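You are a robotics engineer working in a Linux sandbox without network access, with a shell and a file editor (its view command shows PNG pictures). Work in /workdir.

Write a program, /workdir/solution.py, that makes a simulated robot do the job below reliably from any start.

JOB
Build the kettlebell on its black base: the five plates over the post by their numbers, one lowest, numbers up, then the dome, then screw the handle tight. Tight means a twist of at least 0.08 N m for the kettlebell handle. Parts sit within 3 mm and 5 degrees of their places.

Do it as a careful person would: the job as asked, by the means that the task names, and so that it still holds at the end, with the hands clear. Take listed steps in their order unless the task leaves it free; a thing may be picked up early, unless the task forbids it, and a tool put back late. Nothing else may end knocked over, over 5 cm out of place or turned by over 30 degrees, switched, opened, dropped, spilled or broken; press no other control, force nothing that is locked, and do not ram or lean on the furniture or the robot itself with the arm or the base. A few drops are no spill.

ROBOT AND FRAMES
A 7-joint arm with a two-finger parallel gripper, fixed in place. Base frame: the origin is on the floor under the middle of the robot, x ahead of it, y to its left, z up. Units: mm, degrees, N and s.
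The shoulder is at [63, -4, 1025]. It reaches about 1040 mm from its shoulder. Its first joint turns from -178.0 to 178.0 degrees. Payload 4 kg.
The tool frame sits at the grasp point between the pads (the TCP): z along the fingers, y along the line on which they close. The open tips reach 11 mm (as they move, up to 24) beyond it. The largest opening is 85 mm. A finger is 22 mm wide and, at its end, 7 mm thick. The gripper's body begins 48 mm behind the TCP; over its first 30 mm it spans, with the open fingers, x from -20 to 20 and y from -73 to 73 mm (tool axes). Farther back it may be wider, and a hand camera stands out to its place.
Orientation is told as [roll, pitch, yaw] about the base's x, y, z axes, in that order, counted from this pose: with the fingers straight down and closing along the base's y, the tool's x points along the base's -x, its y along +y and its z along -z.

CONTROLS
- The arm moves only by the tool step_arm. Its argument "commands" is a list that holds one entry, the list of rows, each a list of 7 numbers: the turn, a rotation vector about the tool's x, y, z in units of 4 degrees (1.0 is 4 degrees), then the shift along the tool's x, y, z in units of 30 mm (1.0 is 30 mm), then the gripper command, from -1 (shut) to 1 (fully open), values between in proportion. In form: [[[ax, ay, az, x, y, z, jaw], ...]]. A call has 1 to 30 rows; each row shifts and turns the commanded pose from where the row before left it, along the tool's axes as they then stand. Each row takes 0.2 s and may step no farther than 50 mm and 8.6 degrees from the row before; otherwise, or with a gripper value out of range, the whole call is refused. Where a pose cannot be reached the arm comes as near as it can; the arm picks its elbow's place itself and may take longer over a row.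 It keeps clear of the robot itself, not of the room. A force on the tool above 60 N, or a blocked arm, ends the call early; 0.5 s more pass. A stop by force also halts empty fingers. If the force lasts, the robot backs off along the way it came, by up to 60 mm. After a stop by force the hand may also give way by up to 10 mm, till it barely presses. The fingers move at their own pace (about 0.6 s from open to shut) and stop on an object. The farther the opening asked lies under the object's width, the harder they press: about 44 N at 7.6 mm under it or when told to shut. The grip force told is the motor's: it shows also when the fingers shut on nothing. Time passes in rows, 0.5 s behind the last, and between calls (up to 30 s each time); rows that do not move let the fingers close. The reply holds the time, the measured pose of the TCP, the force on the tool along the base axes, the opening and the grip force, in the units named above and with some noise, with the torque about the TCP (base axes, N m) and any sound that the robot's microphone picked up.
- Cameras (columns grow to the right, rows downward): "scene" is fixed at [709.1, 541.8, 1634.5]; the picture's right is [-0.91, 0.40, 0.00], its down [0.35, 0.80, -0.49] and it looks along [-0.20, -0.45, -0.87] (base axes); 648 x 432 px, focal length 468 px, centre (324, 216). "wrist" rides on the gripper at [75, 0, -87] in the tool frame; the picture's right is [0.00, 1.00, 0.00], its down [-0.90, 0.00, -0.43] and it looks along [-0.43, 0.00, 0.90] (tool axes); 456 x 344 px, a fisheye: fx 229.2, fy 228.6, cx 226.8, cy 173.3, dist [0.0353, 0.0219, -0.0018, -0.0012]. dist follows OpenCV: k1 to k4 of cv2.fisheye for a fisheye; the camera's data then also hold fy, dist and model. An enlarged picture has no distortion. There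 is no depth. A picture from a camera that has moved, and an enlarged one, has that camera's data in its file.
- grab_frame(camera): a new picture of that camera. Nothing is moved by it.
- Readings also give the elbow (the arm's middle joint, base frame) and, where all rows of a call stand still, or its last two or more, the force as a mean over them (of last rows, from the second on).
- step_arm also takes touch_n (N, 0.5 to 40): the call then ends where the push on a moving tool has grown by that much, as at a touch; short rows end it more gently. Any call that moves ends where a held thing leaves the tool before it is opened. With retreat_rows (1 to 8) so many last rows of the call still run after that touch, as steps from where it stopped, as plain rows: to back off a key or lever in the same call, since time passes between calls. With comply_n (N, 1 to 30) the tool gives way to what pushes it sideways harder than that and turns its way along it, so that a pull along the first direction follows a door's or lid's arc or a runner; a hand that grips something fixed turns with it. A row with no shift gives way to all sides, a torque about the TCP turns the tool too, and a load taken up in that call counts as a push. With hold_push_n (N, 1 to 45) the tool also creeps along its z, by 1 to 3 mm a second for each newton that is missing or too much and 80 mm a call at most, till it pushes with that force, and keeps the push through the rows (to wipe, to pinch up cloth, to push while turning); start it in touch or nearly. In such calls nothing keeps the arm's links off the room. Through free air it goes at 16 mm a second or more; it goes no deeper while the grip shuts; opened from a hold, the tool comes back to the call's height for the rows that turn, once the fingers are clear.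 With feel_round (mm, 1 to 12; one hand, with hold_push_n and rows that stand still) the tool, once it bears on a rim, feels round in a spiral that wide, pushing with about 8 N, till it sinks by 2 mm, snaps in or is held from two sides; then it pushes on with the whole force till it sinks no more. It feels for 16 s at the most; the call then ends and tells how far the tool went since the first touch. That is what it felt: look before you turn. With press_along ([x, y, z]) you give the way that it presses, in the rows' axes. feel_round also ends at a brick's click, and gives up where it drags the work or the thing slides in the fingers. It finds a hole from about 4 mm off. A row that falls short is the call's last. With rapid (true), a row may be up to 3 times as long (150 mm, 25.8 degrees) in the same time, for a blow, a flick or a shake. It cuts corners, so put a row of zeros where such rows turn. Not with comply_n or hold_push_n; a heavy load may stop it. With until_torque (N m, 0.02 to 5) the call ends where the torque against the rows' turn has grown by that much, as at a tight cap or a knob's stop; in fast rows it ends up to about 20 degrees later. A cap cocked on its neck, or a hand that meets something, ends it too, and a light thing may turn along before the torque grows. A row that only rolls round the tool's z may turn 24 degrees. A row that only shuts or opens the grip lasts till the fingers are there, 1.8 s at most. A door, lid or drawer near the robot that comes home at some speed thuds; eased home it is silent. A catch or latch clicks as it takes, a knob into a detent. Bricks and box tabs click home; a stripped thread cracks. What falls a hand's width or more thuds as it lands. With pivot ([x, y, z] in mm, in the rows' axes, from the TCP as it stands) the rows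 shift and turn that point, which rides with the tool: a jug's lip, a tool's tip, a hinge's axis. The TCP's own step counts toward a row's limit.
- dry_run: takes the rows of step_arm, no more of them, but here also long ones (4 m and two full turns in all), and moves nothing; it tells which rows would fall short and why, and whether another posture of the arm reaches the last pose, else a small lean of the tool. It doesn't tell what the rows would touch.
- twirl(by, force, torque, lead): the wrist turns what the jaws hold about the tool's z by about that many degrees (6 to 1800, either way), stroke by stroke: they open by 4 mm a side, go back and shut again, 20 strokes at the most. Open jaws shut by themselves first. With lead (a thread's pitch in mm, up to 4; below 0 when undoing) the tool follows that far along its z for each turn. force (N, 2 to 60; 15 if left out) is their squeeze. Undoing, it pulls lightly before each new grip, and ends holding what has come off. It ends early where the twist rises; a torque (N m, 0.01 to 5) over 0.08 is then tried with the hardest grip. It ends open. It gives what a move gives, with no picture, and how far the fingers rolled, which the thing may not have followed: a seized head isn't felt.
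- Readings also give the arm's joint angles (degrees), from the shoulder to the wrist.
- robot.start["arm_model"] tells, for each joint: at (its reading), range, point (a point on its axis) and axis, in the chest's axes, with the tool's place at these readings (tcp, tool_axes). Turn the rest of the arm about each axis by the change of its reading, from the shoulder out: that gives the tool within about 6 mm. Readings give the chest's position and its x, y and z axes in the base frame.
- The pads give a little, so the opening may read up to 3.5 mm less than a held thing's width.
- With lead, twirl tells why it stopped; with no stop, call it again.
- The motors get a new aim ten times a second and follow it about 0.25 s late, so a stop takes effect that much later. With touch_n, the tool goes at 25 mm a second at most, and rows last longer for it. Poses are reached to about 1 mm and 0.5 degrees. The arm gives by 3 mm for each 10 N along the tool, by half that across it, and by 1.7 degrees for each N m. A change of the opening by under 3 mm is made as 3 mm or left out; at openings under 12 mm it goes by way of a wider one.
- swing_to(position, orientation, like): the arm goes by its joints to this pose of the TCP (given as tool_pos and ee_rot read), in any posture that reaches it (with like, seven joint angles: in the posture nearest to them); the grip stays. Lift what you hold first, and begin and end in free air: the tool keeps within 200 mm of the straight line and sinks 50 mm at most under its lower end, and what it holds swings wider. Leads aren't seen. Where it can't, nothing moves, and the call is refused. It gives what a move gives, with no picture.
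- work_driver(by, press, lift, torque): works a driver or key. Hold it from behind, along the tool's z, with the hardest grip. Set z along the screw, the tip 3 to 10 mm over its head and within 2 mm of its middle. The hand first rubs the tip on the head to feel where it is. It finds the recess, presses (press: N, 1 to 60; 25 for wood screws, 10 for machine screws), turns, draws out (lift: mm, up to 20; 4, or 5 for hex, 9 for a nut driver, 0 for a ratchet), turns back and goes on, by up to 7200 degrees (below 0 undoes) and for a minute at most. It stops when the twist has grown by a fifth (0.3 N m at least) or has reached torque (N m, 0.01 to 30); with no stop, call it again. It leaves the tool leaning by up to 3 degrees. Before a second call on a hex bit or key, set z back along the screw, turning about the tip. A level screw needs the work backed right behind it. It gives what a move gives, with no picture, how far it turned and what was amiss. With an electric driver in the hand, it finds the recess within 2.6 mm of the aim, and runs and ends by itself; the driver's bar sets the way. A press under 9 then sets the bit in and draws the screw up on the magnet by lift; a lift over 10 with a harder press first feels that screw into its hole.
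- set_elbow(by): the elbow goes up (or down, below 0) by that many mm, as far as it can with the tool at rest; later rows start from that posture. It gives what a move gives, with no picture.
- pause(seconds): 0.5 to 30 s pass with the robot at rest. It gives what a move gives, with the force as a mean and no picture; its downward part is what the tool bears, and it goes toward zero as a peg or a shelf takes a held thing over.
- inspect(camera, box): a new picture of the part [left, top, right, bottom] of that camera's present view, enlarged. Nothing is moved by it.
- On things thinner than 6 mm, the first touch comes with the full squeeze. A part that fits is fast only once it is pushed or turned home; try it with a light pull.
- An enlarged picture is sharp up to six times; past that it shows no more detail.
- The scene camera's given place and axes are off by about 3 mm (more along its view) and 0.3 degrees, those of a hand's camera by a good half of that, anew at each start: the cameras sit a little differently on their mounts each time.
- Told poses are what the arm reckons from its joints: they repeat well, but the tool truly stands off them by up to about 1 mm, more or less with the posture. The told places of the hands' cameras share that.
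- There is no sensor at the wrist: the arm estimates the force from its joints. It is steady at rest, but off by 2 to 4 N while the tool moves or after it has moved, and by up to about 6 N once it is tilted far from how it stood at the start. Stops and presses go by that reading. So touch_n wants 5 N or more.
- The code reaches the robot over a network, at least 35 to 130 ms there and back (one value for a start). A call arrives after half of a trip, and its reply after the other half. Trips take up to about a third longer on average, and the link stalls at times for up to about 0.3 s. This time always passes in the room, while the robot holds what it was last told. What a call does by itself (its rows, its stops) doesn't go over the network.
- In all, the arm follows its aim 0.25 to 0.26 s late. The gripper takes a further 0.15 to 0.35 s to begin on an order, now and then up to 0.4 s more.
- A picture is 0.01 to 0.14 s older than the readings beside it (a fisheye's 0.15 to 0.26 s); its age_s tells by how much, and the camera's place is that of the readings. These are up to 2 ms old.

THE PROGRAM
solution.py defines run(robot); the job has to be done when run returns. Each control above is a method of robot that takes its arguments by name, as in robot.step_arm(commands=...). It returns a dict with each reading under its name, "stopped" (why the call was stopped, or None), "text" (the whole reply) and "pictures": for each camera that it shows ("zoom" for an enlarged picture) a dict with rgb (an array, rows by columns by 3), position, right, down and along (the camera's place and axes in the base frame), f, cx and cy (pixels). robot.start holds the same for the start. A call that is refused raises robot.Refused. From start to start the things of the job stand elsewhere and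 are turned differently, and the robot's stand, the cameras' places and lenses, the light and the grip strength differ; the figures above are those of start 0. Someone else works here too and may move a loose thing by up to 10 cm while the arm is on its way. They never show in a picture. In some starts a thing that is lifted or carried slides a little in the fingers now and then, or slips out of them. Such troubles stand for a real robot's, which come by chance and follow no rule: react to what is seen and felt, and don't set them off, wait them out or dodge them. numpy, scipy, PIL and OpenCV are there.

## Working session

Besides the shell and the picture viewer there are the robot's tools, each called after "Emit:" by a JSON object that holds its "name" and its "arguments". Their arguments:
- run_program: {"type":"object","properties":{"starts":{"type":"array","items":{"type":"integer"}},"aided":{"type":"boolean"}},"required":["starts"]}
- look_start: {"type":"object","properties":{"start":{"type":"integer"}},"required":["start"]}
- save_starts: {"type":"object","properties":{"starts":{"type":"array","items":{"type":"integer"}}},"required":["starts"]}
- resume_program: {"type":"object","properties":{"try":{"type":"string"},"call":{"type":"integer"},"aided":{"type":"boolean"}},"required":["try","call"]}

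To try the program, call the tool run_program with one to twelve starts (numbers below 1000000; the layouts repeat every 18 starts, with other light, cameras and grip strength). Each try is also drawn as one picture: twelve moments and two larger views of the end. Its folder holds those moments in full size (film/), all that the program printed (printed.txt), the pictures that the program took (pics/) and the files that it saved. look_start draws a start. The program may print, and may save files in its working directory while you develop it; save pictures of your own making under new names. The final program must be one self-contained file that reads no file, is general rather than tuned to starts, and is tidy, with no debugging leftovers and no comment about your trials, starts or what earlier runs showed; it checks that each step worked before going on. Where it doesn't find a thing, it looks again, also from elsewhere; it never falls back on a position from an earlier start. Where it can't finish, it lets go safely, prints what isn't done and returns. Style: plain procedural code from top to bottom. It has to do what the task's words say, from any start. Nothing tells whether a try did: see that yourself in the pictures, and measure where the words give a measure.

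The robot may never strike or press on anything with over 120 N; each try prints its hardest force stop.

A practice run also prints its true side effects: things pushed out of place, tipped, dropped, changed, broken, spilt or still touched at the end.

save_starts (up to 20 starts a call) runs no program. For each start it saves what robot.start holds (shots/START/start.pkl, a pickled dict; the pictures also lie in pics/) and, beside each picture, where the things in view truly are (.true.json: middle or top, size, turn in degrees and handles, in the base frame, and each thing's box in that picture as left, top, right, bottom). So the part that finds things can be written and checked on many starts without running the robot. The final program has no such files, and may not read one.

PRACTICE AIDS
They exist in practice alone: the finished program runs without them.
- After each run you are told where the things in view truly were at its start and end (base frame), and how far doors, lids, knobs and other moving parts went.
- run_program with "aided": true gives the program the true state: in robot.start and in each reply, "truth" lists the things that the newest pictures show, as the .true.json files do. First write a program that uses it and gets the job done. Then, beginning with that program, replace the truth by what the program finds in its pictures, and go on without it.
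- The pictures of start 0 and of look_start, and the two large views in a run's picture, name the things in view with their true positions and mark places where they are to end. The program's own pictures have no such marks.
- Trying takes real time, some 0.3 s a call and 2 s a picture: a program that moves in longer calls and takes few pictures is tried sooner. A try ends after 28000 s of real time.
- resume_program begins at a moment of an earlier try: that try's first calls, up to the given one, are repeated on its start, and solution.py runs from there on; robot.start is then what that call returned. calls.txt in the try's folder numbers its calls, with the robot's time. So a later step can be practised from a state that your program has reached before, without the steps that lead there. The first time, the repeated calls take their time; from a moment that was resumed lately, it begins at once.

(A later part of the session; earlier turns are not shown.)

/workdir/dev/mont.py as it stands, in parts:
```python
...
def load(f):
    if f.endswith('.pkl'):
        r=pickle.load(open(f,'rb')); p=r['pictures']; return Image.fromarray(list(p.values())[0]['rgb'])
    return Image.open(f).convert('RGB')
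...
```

```bash
cd /workdir && ls && ls dev runs && cat dev/lib.py && cat dev/an.py && cat dev/mont.py
```

```text
dev
pics
runs
shots
solution.py
start0
dev:
an.py
lib.py
mont.py
p1.py
p2.py
p3.py
p4.py
p5.py
p6.py
p7.py
p8.py

runs:
002_start10
003_start3
004_start14
005_start14
006_start3
007_start3
008_start3
009_start3
010_start3
011_start18
011_start19
011_start20
011_start22
011_start23
011_start26
011_start27
011_start28
011_start29
011_start31
011_start32
011_start35
import numpy as np, cv2, pickle
from scipy.spatial.transform import Rotation as Rot
R0 = np.diag([-1., 1., -1.])
S = {}
def rot_of(r):
    return Rot.from_euler('xyz', r['ee_rot'], degrees=True).as_matrix() @ R0
def down(yaw, pitch=0, roll=0):
    return Rot.from_euler('xyz', [roll, pitch, yaw], degrees=True).as_matrix() @ R0
def note(r):
    S['r'] = r
    return r
def rows_to(p, R, p1, R1, jaw, step=40., turn=8.):
    rv = Rot.from_matrix(R.T @ R1).as_rotvec()
    n = int(max(1, np.ceil(np.linalg.norm(p1 - p) / step), np.ceil(np.degrees(np.linalg.norm(rv)) / turn)))
    rows = []
    for i in range(n):
        Ri = R @ Rot.from_rotvec(rv * i / n).as_matrix()
        rows.append([*(np.degrees(rv) / n / 4), *(Ri.T @ (p1 - p) / n / 30), jaw])
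    return rows
def go(robot, p1, R1=None, jaw=None, step=40., turn=8., **kw):
    r = S['r']; p = np.array(r['tool_pos']); R = rot_of(r)
    if R1 is None: R1 = R
    if jaw is not None: S['jaw'] = jaw
    rows = rows_to(p, R, np.array(p1, float), R1, S['jaw'], step, turn)
    for i in range(0, len(rows), 30):
        r = note(robot.step_arm(commands=[[[float(v) for v in w] for w in rows[i:i + 30]]], **kw))
        if r['stopped']: break
    print('go', np.round(p1, 1), '->', r['tool_pos'], r['ee_rot'], 'F', r['force'], 'T', r['torque'], 'w', r['width'], r['finger_force'], 't', r['clock'], r['stopped'], r['joint angles'])
    return r
def jaw_of(w): return float(np.clip(w / 85 * 2 - 1, -1, 1))
def keep(name, r):
    pickle.dump({k: v for k, v in r.items()}, open(name + '.pkl', 'wb'))
def truth(r):
    return {t['name']: t for t in r['truth']} if isinstance(r['truth'], list) else r['truth']
def project(cam, P):
    d = np.atleast_2d(P) - cam['position']
    x, y, z = d @ cam['right'], d @ cam['down'], d @ cam['along']
    if cam.get('model') == 'fisheye':
        rr = np.hypot(x, y) + 1e-9; th = np.arctan2(rr, z); k = cam['dist']
        td = th * (1 + k[0] * th**2 + k[1] * th**4 + k[2] * th**6 + k[3] * th**8)
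        return np.stack([cam['f'] * td * x / rr + cam['cx'], cam['fy'] * td * y / rr + cam['cy']], -1)
    return np.stack([cam['f'] * x / z + cam['cx'], cam.get('fy', cam['f']) * y / z + cam['cy']], -1)
def zoom_at(robot, camname, cam, P, rad):
    pts = np.array(P) + rad * np.array([cam['right'], -cam['right'], cam['down'], -cam['down']])
    uv = project(cam, pts)
    h, w = cam['rgb'].shape[:2]
    box = [int(max(0, uv[:, 0].min())), int(max(0, uv[:, 1].min())), int(min(w, uv[:, 0].max())), int(min(h, uv[:, 1].max()))]
    return robot.inspect(camera=camname, box=box)
def axes(head, lean=0., lean_dir=None):
    """head: direction of the camera from the tool axis; lean: fingers lean toward lean_dir"""
    if lean_dir is None: lean_dir = head
    a = np.radians(lean_dir)
    return Rot.from_rotvec(np.radians(lean) * np.array([np.sin(a), -np.cos(a), 0])).as_matrix() @ Rot.from_euler('z', head - 180, degrees=True).as_matrix() @ R0
def euler(R): return [float(v) for v in Rot.from_matrix(R @ R0).as_euler('xyz', degrees=True)]
def show(tag, r):
    print(tag, r['tool_pos'], r['ee_rot'], 'F', r['force'], 'T', r['torque'], 'w', r['width'], r['finger_force'], 't', r['clock'], r['stopped'], r['joint angles'])
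def home(robot, p, R):
    az = float(np.degrees(np.arctan2(p[1], p[0] - 60)))
    r = note(robot.swing_to(position=[float(v) for v in p], orientation=euler(R), like=[az, 20, 0, 85, 0, 75, 0])); show('home', r)
    return r
def wrap(a): return (a + 180) % 360 - 180
def split(R):
    """heading and lean vector of tool axes"""
    z = R[:, 2]
    lean = np.degrees(np.arccos(np.clip(-z[2], -1, 1))); d = np.degrees(np.arctan2(z[1], z[0]))
    x = (axes(0, lean, d) @ axes(0).T).T @ R[:, 0]
    return np.degrees(np.arctan2(x[1], x[0])), lean * np.array([np.cos(np.radians(d)), np.sin(np.radians(d))])
def join(h, lv): return axes(h, np.hypot(*lv), np.degrees(np.arctan2(lv[1], lv[0])))
def azim(p): return np.degrees(np.arctan2(p[1], p[0] - 60))
def mv(robot, p1, R1=None, jaw=None, step=40., turn=8., tag='mv', **kw):
    if 'p' not in S: S['p'], S['R'] = np.array(S['r']['tool_pos']), rot_of(S['r'])
    p, R = S['p'], S['R']; p1 = np.array(p1, float)
    if R1 is None: R1 = R
    if jaw is not None: S['jaw'] = jaw_of(jaw)
    h0, l0 = split(R); h1, l1 = split(R1)
    h0 = azim(p) + wrap(h0 - azim(p)); h1 = azim(p1) + wrap(h1 - azim(p1))
    n = int(max(1, np.ceil(np.linalg.norm(p1 - p) / step), np.ceil((abs(h1 - h0) + np.linalg.norm(l1 - l0)) / turn)))
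    rows = []; Ri = R
    for i in range(1, n + 1):
        Rn = join(h0 + (h1 - h0) * i / n, l0 + (l1 - l0) * i / n)
        rows.append([*(np.degrees(Rot.from_matrix(Ri.T @ Rn).as_rotvec()) / 4), *(Ri.T @ (p1 - p) / n / 30), S['jaw']]); Ri = Rn
    for i in range(0, len(rows), 30):
        r = note(robot.step_arm(commands=[[[float(v) for v in w] for w in rows[i:i + 30]]], **kw))
        if r['stopped']: break
    S['p'], S['R'] = p1, R1
    if r['stopped'] or np.linalg.norm(r['tool_pos'] - p1) > 6: S['p'], S['R'] = np.array(r['tool_pos']), rot_of(r)
    show(tag + ' ' + str(np.round(p1, 1)), r)
    extra = [l for l in r['text'].split('\n') if l.split(':')[0] not in ('clock', 'tool_pos', 'ee_rot', 'force', 'torque', 'width', 'finger_force', 'joint angles', 'elbow', 'chest position', 'chest axes', 'mean force', "joints allow a turn about the tool's z of") and not l.startswith('stopped')]
    if extra: print('    ', extra)
    return r
def tr(robot, name):
    r = robot.grab_frame(camera='scene')
    t = truth(r)[name]; print('   truth', t['name'], t['centre'], t.get('yaw'), t.get('tilt'))
    return t
def snap(robot, name, P, rad=90):
    keep(name, zoom_at(robot, 'scene', S['sc'], P, rad))
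def about(axis, deg): return Rot.from_rotvec(np.array(axis) * np.radians(deg)).as_matrix()
def vec(a): return np.array([np.cos(np.radians(a)), np.sin(np.radians(a)), 0])
import sys; sys.path.insert(0,'/workdir/dev')
from lib import *
import json
def pk(f):
    r=pickle.load(open(f,'rb')); return r
def pic(f):
    return list(pk(f)['pictures'].values())[0]
def ortho(cam, c, z, half, res):
    n=int(2*half/res)
    a=(np.arange(n)-(n-1)/2)*res
    X,Y=np.meshgrid(c[0]+a,c[1]-a)
    uv=project(cam,np.stack([X.ravel(),Y.ravel(),np.full(X.size,z)],1)).astype(np.float32)
    return cv2.remap(cam['rgb'],uv[:,0].reshape(n,n),uv[:,1].reshape(n,n),cv2.INTER_CUBIC)
def ray(cam,u,v):
    d=cam['along']+cam['right']*(u-cam['cx'])/cam['f']+cam['down']*(v-cam['cy'])/cam['f']
    return d/np.linalg.norm(d)
def hit(cam,u,v,z):
    d=ray(cam,u,v); return cam['position']+d*(z-cam['position'][2])/d[2]
def tri(obs):
    A=np.zeros((3,3));b=np.zeros(3)
    for cam,u,v in obs:
        d=ray(cam,u,v);M=np.eye(3)-np.outer(d,d);A+=M;b+=M@cam['position']
    return np.linalg.solve(A,b)
def grid(im,half,res,step=10):
    im=im.copy();n=im.shape[0]
    for k in range(-int(half//step),int(half//step)+1):
        p=int(round((n-1)/2+k*step/res))
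        col=(255,0,255) if k==0 else (0,255,255)
        for q in range(0,n,4):
            if 0<=p<n: im[p,q]=col; im[q,p]=col
    return im
def save(f,im): cv2.imwrite(f,im[...,::-1])
import sys,pickle,numpy as np
from PIL import Image, ImageDraw
def load(f):
    if f.endswith('.pkl'):
        r=pickle.load(open(f,'rb')); p=r['pictures']; return Image.fromarray(list(p.values())[0]['rgb'])
    return Image.open(f).convert('RGB')
cols=int(sys.argv[2]); sz=int(sys.argv[3]); fs=sys.argv[4:]
ims=[load(f) for f in fs]
ims=[im.resize((sz,int(sz*im.height/im.width)),Image.LANCZOS) for im in ims]
h=max(i.height for i in ims)
W=Image.new('RGB',(cols*sz,h*((len(ims)+cols-1)//cols)))
for j,im in enumerate(ims):
    ImageDraw.Draw(im).text((3,3),fs[j].split('/')[-1],fill=(255,0,255))
    W.paste(im,((j%cols)*sz,(j//cols)*h))
W.save(sys.argv[1])
```

```bash
cd /workdir && cat dev/p3.py dev/p4.py dev/p5.py dev/p6.py dev/p7.py dev/p8.py; ls runs/011_start18; cat shots/0/pics/*scene*.true.json | head -150
```

```text
def run(robot):
    note(robot.start); S['jaw'] = 1; S['sc'] = robot.start['pictures']['scene']
    T = truth(robot.start)
    home(robot, [480, 100, 1020], axes(10))
    b = np.array(T['kettlebell base']['centre'])
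    for k, col in enumerate(['red', 'orange', 'yellow', 'green', 'blue']):
        t = T[col + ' weight plate']; c = np.array(t['centre'])
        h = azim(c) + (t['yaw'] + 90 - azim(c) + 90) % 180 - 90
        R = axes(h, 28)
        g = np.array([-4, 0, 23.])
        at = lambda xy, z, R: np.array([xy[0], xy[1], z]) - R @ g
        mv(robot, at(c, 900, R), R, 44)
        mv(robot, at(c, 778, R), R)
        if k == 0: keep('above', robot.grab_frame(camera='wrist'))
        r = mv(robot, at(c, 755, R), R, step=2, touch_n=6, tag='touch')
        zt = (np.array(r['tool_pos']) + rot_of(r) @ g)[2]; print('zt', zt)
        mv(robot, at(c, zt + 2.5, R), R)
        mv(robot, S['p'], jaw=0, tag='close')
        if k == 0: snap(robot, 'grip', c)
        mv(robot, at(c, 800, R), R, step=10)
        note(robot.pause(seconds=1)); show('pause', S['r'])
        tr(robot, col + ' weight plate')
        mv(robot, at(c, 895, R), R)
        R = axes(azim(b), 28)
        mv(robot, at(b, 895, R), R)
        mv(robot, at(b, 883, R), R)
        tr(robot, col + ' weight plate')
        gr = robot.grab_frame(camera='wrist'); keep(f'over{k}', gr)
        keep(f'overz{k}', zoom_at(robot, 'wrist', gr['pictures']['wrist'], [b[0], b[1], 885], 60))
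        r = mv(robot, at(b, 865, R), R, step=2, touch_n=6, tag='enter')
        if not r['stopped']:
            r = mv(robot, at(b, 778 + 10 * k, R), R, step=4, touch_n=6, tag='seat')
        print('z', (np.array(r['tool_pos']) + rot_of(r) @ g))
        snap(robot, f'seat{k}', b + [0, 0, 20])
        mv(robot, S['p'] + [0, 0, 1.0])
        mv(robot, S['p'], jaw=44, tag='open')
        mv(robot, at(b, 900, R), R)
        tr(robot, col + ' weight plate'); b = np.array(tr(robot, 'kettlebell base')['centre'])
def run(robot):
    g0 = robot.grab_frame(camera='scene'); S['sc'] = g0['pictures']['scene']; T = truth(g0)
    note(robot.pause(seconds=0.5)); S['jaw'] = 1
    b = np.array(T['kettlebell base']['centre'])
    c = np.array(T['kettlebell dome']['centre'])
    R = axes(azim(c), 28)
    g = np.array([-4, 0, 23.])
    at = lambda xy, z, R: np.array([xy[0], xy[1], z]) - R @ g
    mv(robot, at(c, 900, R), R, 52)
    gr = robot.grab_frame(camera='wrist'); keep('dome', zoom_at(robot, 'wrist', gr['pictures']['wrist'], c, 70))
    mv(robot, at(c, 795, R), R)
    r = mv(robot, at(c, 770, R), R, step=2, touch_n=6, tag='touch')
    zt = (np.array(r['tool_pos']) + rot_of(r) @ g)[2]; print('zt', zt)
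    mv(robot, at(c, zt + 4, R), R)
    mv(robot, S['p'], jaw=0, tag='close')
    snap(robot, 'grip', c)
    mv(robot, at(c, 910, R), R, step=20)
    tr(robot, 'kettlebell dome')
    R = axes(azim(b), 28)
    mv(robot, at(b, 910, R), R)
    mv(robot, at(b, 898, R), R)
    gr = robot.grab_frame(camera='wrist'); keep('overz', zoom_at(robot, 'wrist', gr['pictures']['wrist'], [b[0], b[1], 885], 60))
    tr(robot, 'kettlebell dome')
    r = mv(robot, at(b, 840, R), R, step=2.5, touch_n=6, tag='enter')
    print('z', (np.array(r['tool_pos']) + rot_of(r) @ g))
    mv(robot, S['p'], jaw=52, tag='open')
    mv(robot, at(b, 900, R), R, jaw=52)
    mv(robot, S['p'], jaw=85)
    gr = robot.grab_frame(camera='wrist'); keep('stack', zoom_at(robot, 'wrist', gr['pictures']['wrist'], [b[0], b[1], 860], 60))
    snap(robot, 'seat', b + [0, 0, 20], 60)
    tr(robot, 'kettlebell dome')
    t = tr(robot, 'kettlebell handle'); c = np.array(t['centre'])
    for j, (h, lean) in enumerate([(-20, 25.5), (70, 0), (-110, 0), (-20, 45)]):
        R = axes(h, lean)
        p = c - R @ np.array([-0.43, 0, 0.903]) * 270 - R @ np.array([75, 0, -87])
        mv(robot, p, R)
        gr = robot.grab_frame(camera='wrist'); keep(f'han{j}', zoom_at(robot, 'wrist', gr['pictures']['wrist'], c, 80))
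    mv(robot, [600, -200, 920], axes(-20, 0))
def about(axis, deg): return Rot.from_rotvec(np.array(axis) * np.radians(deg)).as_matrix()
def vec(a): return np.array([np.cos(np.radians(a)), np.sin(np.radians(a)), 0])
def run(robot):
    g0 = robot.grab_frame(camera='scene'); S['sc'] = g0['pictures']['scene']; T = truth(g0)
    note(robot.pause(seconds=0.5)); S['jaw'] = 1
    b = np.array(T['kettlebell base']['centre'])
    t = T['kettlebell handle']; c = np.array(t['centre'])
    u = vec(t['yaw'] - 90); B = c + 40 * u
    h = azim(c) + (t['yaw'] - azim(c) + 90) % 180 - 90
    side = np.sign(np.cross(vec(h), -u)[2])
    print('side', side)
    def grip_axes(h): return about(vec(h), side * 15) @ axes(h, 0)
    R = grip_axes(h); print('back', -R[:, 2], 'u', u)
    g = np.array([0, 0, 15.])
    at = lambda xy, z, R: np.array([xy[0], xy[1], z]) - R @ g
    mv(robot, at(B, 860, R), R, 36)
    mv(robot, at(B, 790, R), R)
    r = mv(robot, at(B, 765, R), R, step=2, touch_n=6, tag='touch')
    zt = (np.array(r['tool_pos']) + rot_of(r) @ g)[2]; print('zt', zt)
    snap(robot, 'pre', c)
    mv(robot, at(B, zt + 1.5, R), R)
    mv(robot, S['p'], jaw=0, tag='close')
    snap(robot, 'grip', c)
    tr(robot, 'kettlebell handle')
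    g = rot_of(S['r']).T @ (np.array([B[0], B[1], 771]) - S['r']['tool_pos']); g[1] = 0; print('g', g)
    mv(robot, at(B, 830, R), R, step=10)
    tr(robot, 'kettlebell handle')
    note(robot.pause(seconds=2)); show('pause', S['r'])
    tr(robot, 'kettlebell handle')
    st = np.array([500, -120.])
    R = grip_axes(0)
    mv(robot, at(st, 880, R), R)
    tr(robot, 'kettlebell handle')
    R = about(vec(0), -side * 98) @ R
    mv(robot, at(st, 880, R), R, turn=6)
    tr(robot, 'kettlebell handle')
    snap(robot, 'up', [500, -120, 830], 120)
    keep('upw', robot.grab_frame(camera='wrist'))
    mv(robot, at(st, 862, R), R)
    r = mv(robot, at(st, 845, R), R, step=2, touch_n=6, tag='touch')
    tr(robot, 'kettlebell handle')
    mv(robot, S['p'], jaw=45, tag='open')
    tr(robot, 'kettlebell handle')
    mv(robot, S['p'] - 45 * vec(-90 * side), tag='back')
    mv(robot, S['p'] + [0, 0, 70], tag='up')
    mv(robot, [500, -120, 930], axes(0), jaw=85)
    tr(robot, 'kettlebell handle')
    keep('upw2', robot.grab_frame(camera='wrist'))
def run(robot):
    g0 = robot.grab_frame(camera='scene'); S['sc'] = g0['pictures']['scene']; T = truth(g0)
    note(robot.pause(seconds=0.5)); S['jaw'] = 1
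    b = np.array(T['kettlebell base']['centre'])
    t = T['kettlebell handle']; c = np.array(t['centre'])
    R = axes(0)
    mv(robot, [c[0], c[1], 900], R, 45)
    mv(robot, [c[0], c[1], 850], R)
    mv(robot, S['p'], jaw=0, tag='close')
    mv(robot, [c[0], c[1], 985], R); tr(robot, 'kettlebell handle')
    R = axes(azim(b) + 150)
    mv(robot, [b[0], b[1], 985], R); tr(robot, 'kettlebell handle')
    mv(robot, [b[0], b[1], 970], R); tr(robot, 'kettlebell handle')
    gr = robot.grab_frame(camera='wrist'); keep('over', gr)
    snap(robot, 'overs', [b[0], b[1], 880], 70)
    r = mv(robot, [b[0], b[1], 945], R, step=1.5, touch_n=8, tag='touch'); tr(robot, 'kettlebell handle')
    snap(robot, 'ons', [b[0], b[1], 880], 70)
    for k in range(10):
        r = note(robot.step_arm(commands=[[[0, 0, 1.5, 0, 0, 0, -1]] * 5], hold_push_n=8)); show('turn', r); print(r['text'].split('\n')[12:])
        tr(robot, 'kettlebell handle')
    tr(robot, 'kettlebell base')
    snap(robot, 'ends', [b[0], b[1], 880], 70)
def run(robot):
    g0 = robot.grab_frame(camera='scene'); S['sc'] = g0['pictures']['scene']; T = truth(g0)
    r = note(robot.pause(seconds=0.5)); S['jaw'] = -1
    b = np.array(T['kettlebell base']['centre'])
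    z = r['tool_pos'][2] + 1
    for s in range(8):
        S.pop('p', None)
        h = split(rot_of(S['r']))[0]
        z = S['r']['tool_pos'][2] + 1
        mv(robot, [b[0], b[1], z], axes(h), jaw=50)
        mv(robot, [b[0], b[1], 1000], axes(h))
        h = azim(b) + (h - azim(b)) % 180
        mv(robot, [b[0], b[1], 1000], axes(h), turn=20)
        mv(robot, [b[0], b[1], z], axes(h))
        mv(robot, S['p'], jaw=0)
        r = note(robot.step_arm(commands=[[[0, 0, 1.5, 0, 0, 0, -1]] * 30], hold_push_n=8, until_torque=0.3)); show('turn', r); print(r['text'].split('\n')[12:])
        tr(robot, 'kettlebell handle'); tr(robot, 'kettlebell base')
        if r['stopped']: break
    for k in range(6):
        r = note(robot.step_arm(commands=[[[0, 0, .25, 0, 0, 0, -1]] * 2], hold_push_n=8)); show('turn', r); print(r['text'].split('\n')[12:])
        tr(robot, 'kettlebell handle'); tr(robot, 'kettlebell base')
    snap(robot, 'ends', [b[0], b[1], 880], 70)
    S.pop('p', None)
    mv(robot, S['r']['tool_pos'], jaw=50)
    mv(robot, [b[0], b[1], 1000])
def wrist_now():
    s = S['start']; c = s['pictures']['wrist']; R = rot_of(S['r']) @ rot_of(s).T
    d = dict(c)
    for k in ('right', 'down', 'along'): d[k] = R @ c[k]
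    d['position'] = np.array(S['r']['tool_pos']) + R @ (c['position'] - s['tool_pos'])
    return d
def keep2(name, r):
    r = dict(r); r['reading'] = {k: S['r'][k] for k in ('tool_pos', 'ee_rot', 'width')}; keep(name, r)
def run(robot):
    S['start'] = note(robot.start); S['jaw'] = 1; sc = S['sc'] = robot.start['pictures']['scene']
    T = truth(robot.start); keep('start', robot.start)
    C = np.array([t['centre'] for k, t in T.items() if 'plate' in k or 'kettle' in k])
    uv = project(sc, C)
    keep2('scene', robot.inspect(camera='scene', box=[int(max(0, uv[:, 0].min() - 45)), int(max(0, uv[:, 1].min() - 45)), int(min(648, uv[:, 0].max() + 45)), int(min(432, uv[:, 1].max() + 45))]))
    def over(c, d, h=None):
        R = axes(azim(c) if h is None else h, 25.5)
        return np.array(c) + [0, 0, d] - R @ np.array([75, 0, -87]), R
    home(robot, *over([420, 60, 760], 490, 0))
    keep2('survey', robot.grab_frame(camera='wrist'))
    keep2('surveyL', robot.inspect(camera='wrist', box=[50, 0, 250, 230]))
    keep2('surveyR', robot.inspect(camera='wrist', box=[206, 0, 406, 230]))
    for k in ['orange weight plate', 'green weight plate', 'blue weight plate', 'kettlebell base', 'red weight plate', 'kettlebell dome', 'kettlebell handle', 'yellow weight plate']:
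        c = np.array(T[k]['centre']); c[2] = 765
        mv(robot, *over(c, 265))
        keep2('look_' + k.replace('kettlebell ', '').split()[0], zoom_at(robot, 'wrist', wrist_now(), c, 95))
        if k[:3] == 'red':
            for j, dh in enumerate((-90, 90)):
                mv(robot, *over(c, 265, azim(c) + dh))
                keep2(f'cal{j}', zoom_at(robot, 'wrist', wrist_now(), c, 95))
cal0.pkl
cal1.pkl
calls.txt
film
film.png
look_base.pkl
look_blue.pkl
look_dome.pkl
look_green.pkl
look_handle.pkl
look_orange.pkl
look_red.pkl
look_yellow.pkl
pics
printed.txt
scene.pkl
solution.py
start.pkl
survey.pkl
surveyL.pkl
surveyR.pkl
{"time_s": 0.0, "things": [{"name": "kettlebell base", "centre": [674.0, 41.0, 816.0], "size": [97.0, 97.0, 113.0], "yaw": 17.0, "tilt": 0, "foot_top_z": [760.0, 873.0], "box": [220, 198, 267, 244]}, {"name": "red weight plate", "centre": [540.0, -15.0, 765.0], "size": [104.0, 101.0, 10.0], "yaw": -79.0, "tilt": 0, "foot_top_z": [760.0, 770.0], "box": [270, 165, 317, 206]}, {"name": "orange weight plate", "centre": [535.0, 317.0, 765.0], "size": [110.0, 107.0, 10.0], "yaw": -15.0, "tilt": 0, "foot_top_z": [760.0, 770.0], "box": [333, 289, 392, 347]}, {"name": "yellow weight plate", "centre": [550.0, -184.0, 765.0], "size": [112.0, 109.0, 10.0], "yaw": -102.0, "tilt": 0, "foot_top_z": [760.0, 770.0], "box": [239, 113, 287, 152]}, {"name": "green weight plate", "centre": [681.0, 318.0, 765.0], "size": [108.0, 105.0, 10.0], "yaw": 94.0, "tilt": 0, "foot_top_z": [760.0, 770.0], "box": [261, 320, 320, 380]}, {"name": "blue weight plate", "centre": [625.0, 182.0, 765.0], "size": [100.0, 98.0, 10.0], "yaw": 1.0, "tilt": 0, "foot_top_z": [760.0, 770.0], "box": [266, 251, 317, 299]}, {"name": "kettlebell dome", "centre": [687.0, -85.0, 773.0], "size":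 [92.0, 92.0, 26.0], "yaw": -179.0, "tilt": 0, "foot_top_z": [760.0, 786.0], "box": [200, 167, 242, 202]}, {"name": "kettlebell handle", "centre": [759.0, -201.0, 776.0], "size": [125.0, 42.0, 106.0], "yaw": 159.0, "tilt": 98, "foot_top_z": [748.0, 804.0], "box": [147, 128, 200, 173]}]}
```

```bash
cd /workdir && mkdir -p pics && python3 dev/mont.py pics/m1.png 4 456 runs/011_start18/{scene,survey,surveyL,surveyR,look_red,look_orange,look_yellow,look_green,look_blue,look_base,look_dome,look_handle}.pkl && python3 dev/mont.py pics/m2.png 3 648 runs/011_start{18,19,20,22,23,26,27,28,29,31,32,35}/start.pkl; python3 -c "
import pickle
r=pickle.load(open('runs/011_start18/start.pkl','rb'));print(r.keys());print({k:{a:(b.shape if a=='rgb' else b) for a,b in v.items()} for k,v in r['pictures'].items()})
r=pickle.load(open('runs/011_start18/look_red.pkl','rb'));print(r.keys());print({k:{a:(b.shape if a=='rgb' else b) for a,b in v.items()} for k,v in r['pictures'].items()});print(r['text'])
"
```

```text
dict_keys(['stopped', 'text', 'clock', 'tool_pos', 'ee_rot', 'force', 'torque', 'width', 'finger_force', 'joint angles', 'elbow', 'chest position', 'chest axes', 'truth', 'pictures', 'arm_model'])
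{'scene': {'position': array([ 681.6,  654.3, 1545.1]), 'right': array([-0.9531,  0.3025,  0.    ]), 'down': array([ 0.2393,  0.7538, -0.612 ]), 'along': array([-0.1851, -0.5833, -0.7909]), 'f': 476.6, 'cx': 324.0, 'cy': 216.0, 'age_s': 0.041, 'rgb': (432, 648, 3)}, 'wrist': {'position': array([ 363.8,  134.5, 1101.5]), 'right': array([-1.e-04,  1.e+00,  1.e-04]), 'down': array([9.026e-01, 1.000e-04, 4.304e-01]), 'along': array([ 4.304e-01,  2.000e-04, -9.026e-01]), 'f': 229.2, 'cx': 226.8, 'cy': 173.3, 'fy': 228.6, 'dist': array([ 0.0353,  0.0219, -0.0018, -0.0012]), 'model': 'fisheye', 'age_s': 0.215, 'rgb': (344, 456, 3)}}
dict_keys(['stopped', 'text', '2.66 times; it has an f, cx and cy of its own', 'truth', 'pictures', 'reading'])
{'zoom': {'position': array([ 537.3,  -13.6, 1029.7]), 'right': array([-0.0316, -0.9995, -0.0022]), 'down': array([-0.9995,  0.0316, -0.0043]), 'along': array([ 0.0044,  0.002 , -1.    ]), 'f': 610.2, 'cx': 228.8, 'cy': 228.8, 'age_s': 0.195, 'rgb': (456, 456, 3)}}
2.66 times; it has an f, cx and cy of its own
```

View /workdir/pics/m1.png

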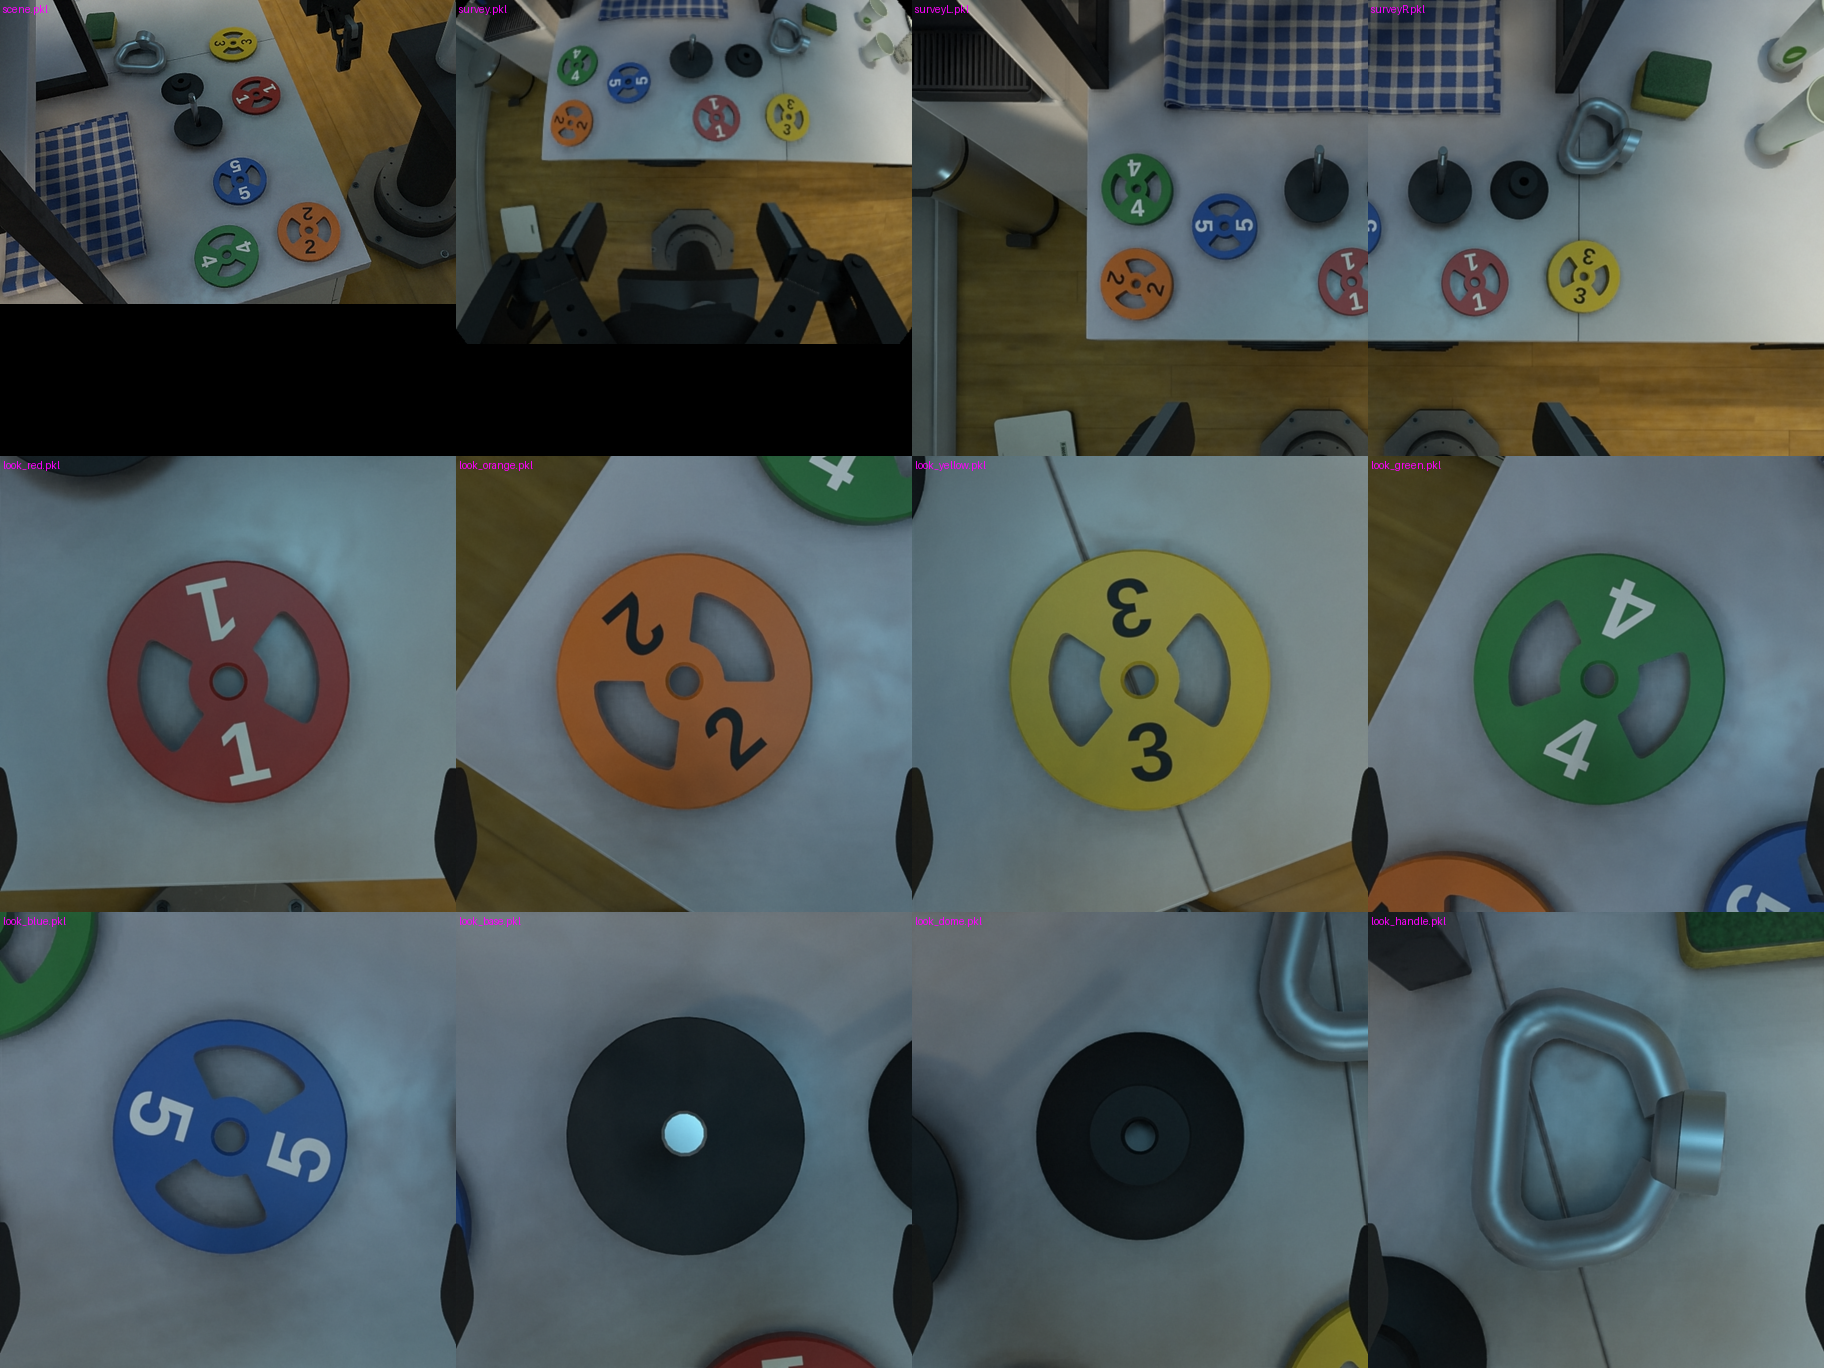

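View /workdir/pics/m2.png

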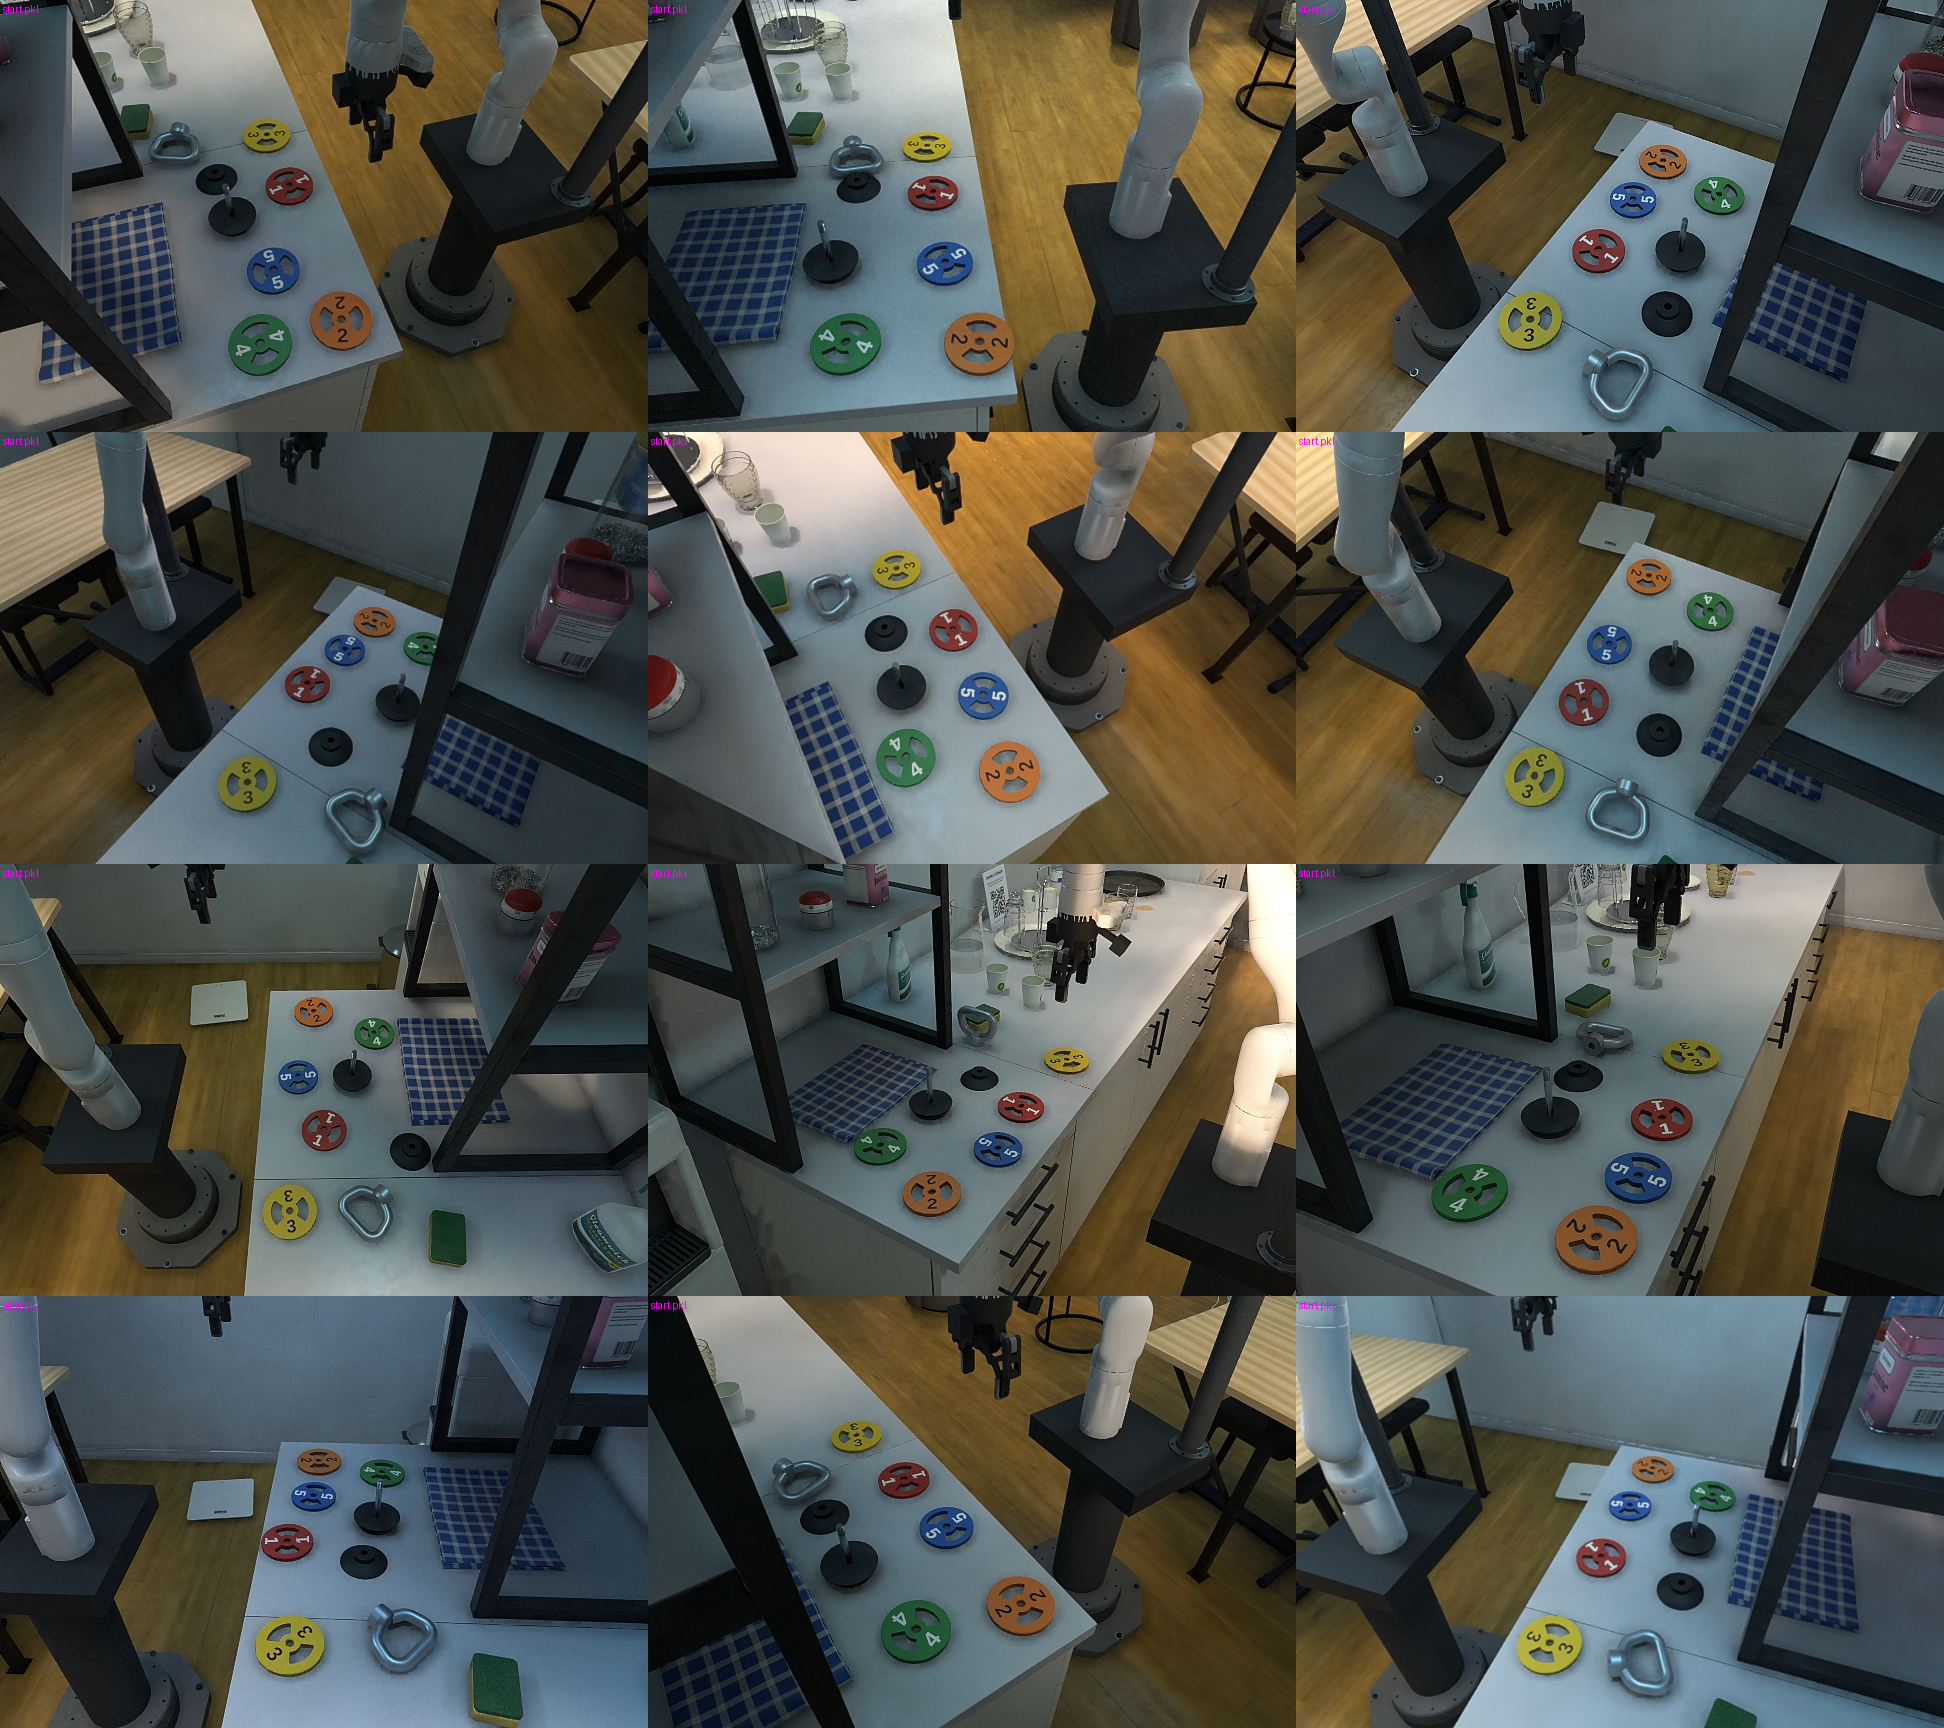

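```bash
cd /workdir && python3 dev/mont.py pics/m1.png 4 456 runs/011_start{18,19,20,22,23,26,27,28,29,31,32,35}/survey.pkl && python3 dev/mont.py pics/m2.png 4 400 runs/011_start{18,19,20,22,23,26,27,28,29,31,32,35}/look_handle.pkl;  python3 dev/mont.py pics/m3.png 6 280 runs/011_start{18,19,20,22,23,26,27,28,29,31,32,35}/look_{base,dome}.pkl
```

```text
(no output)
```

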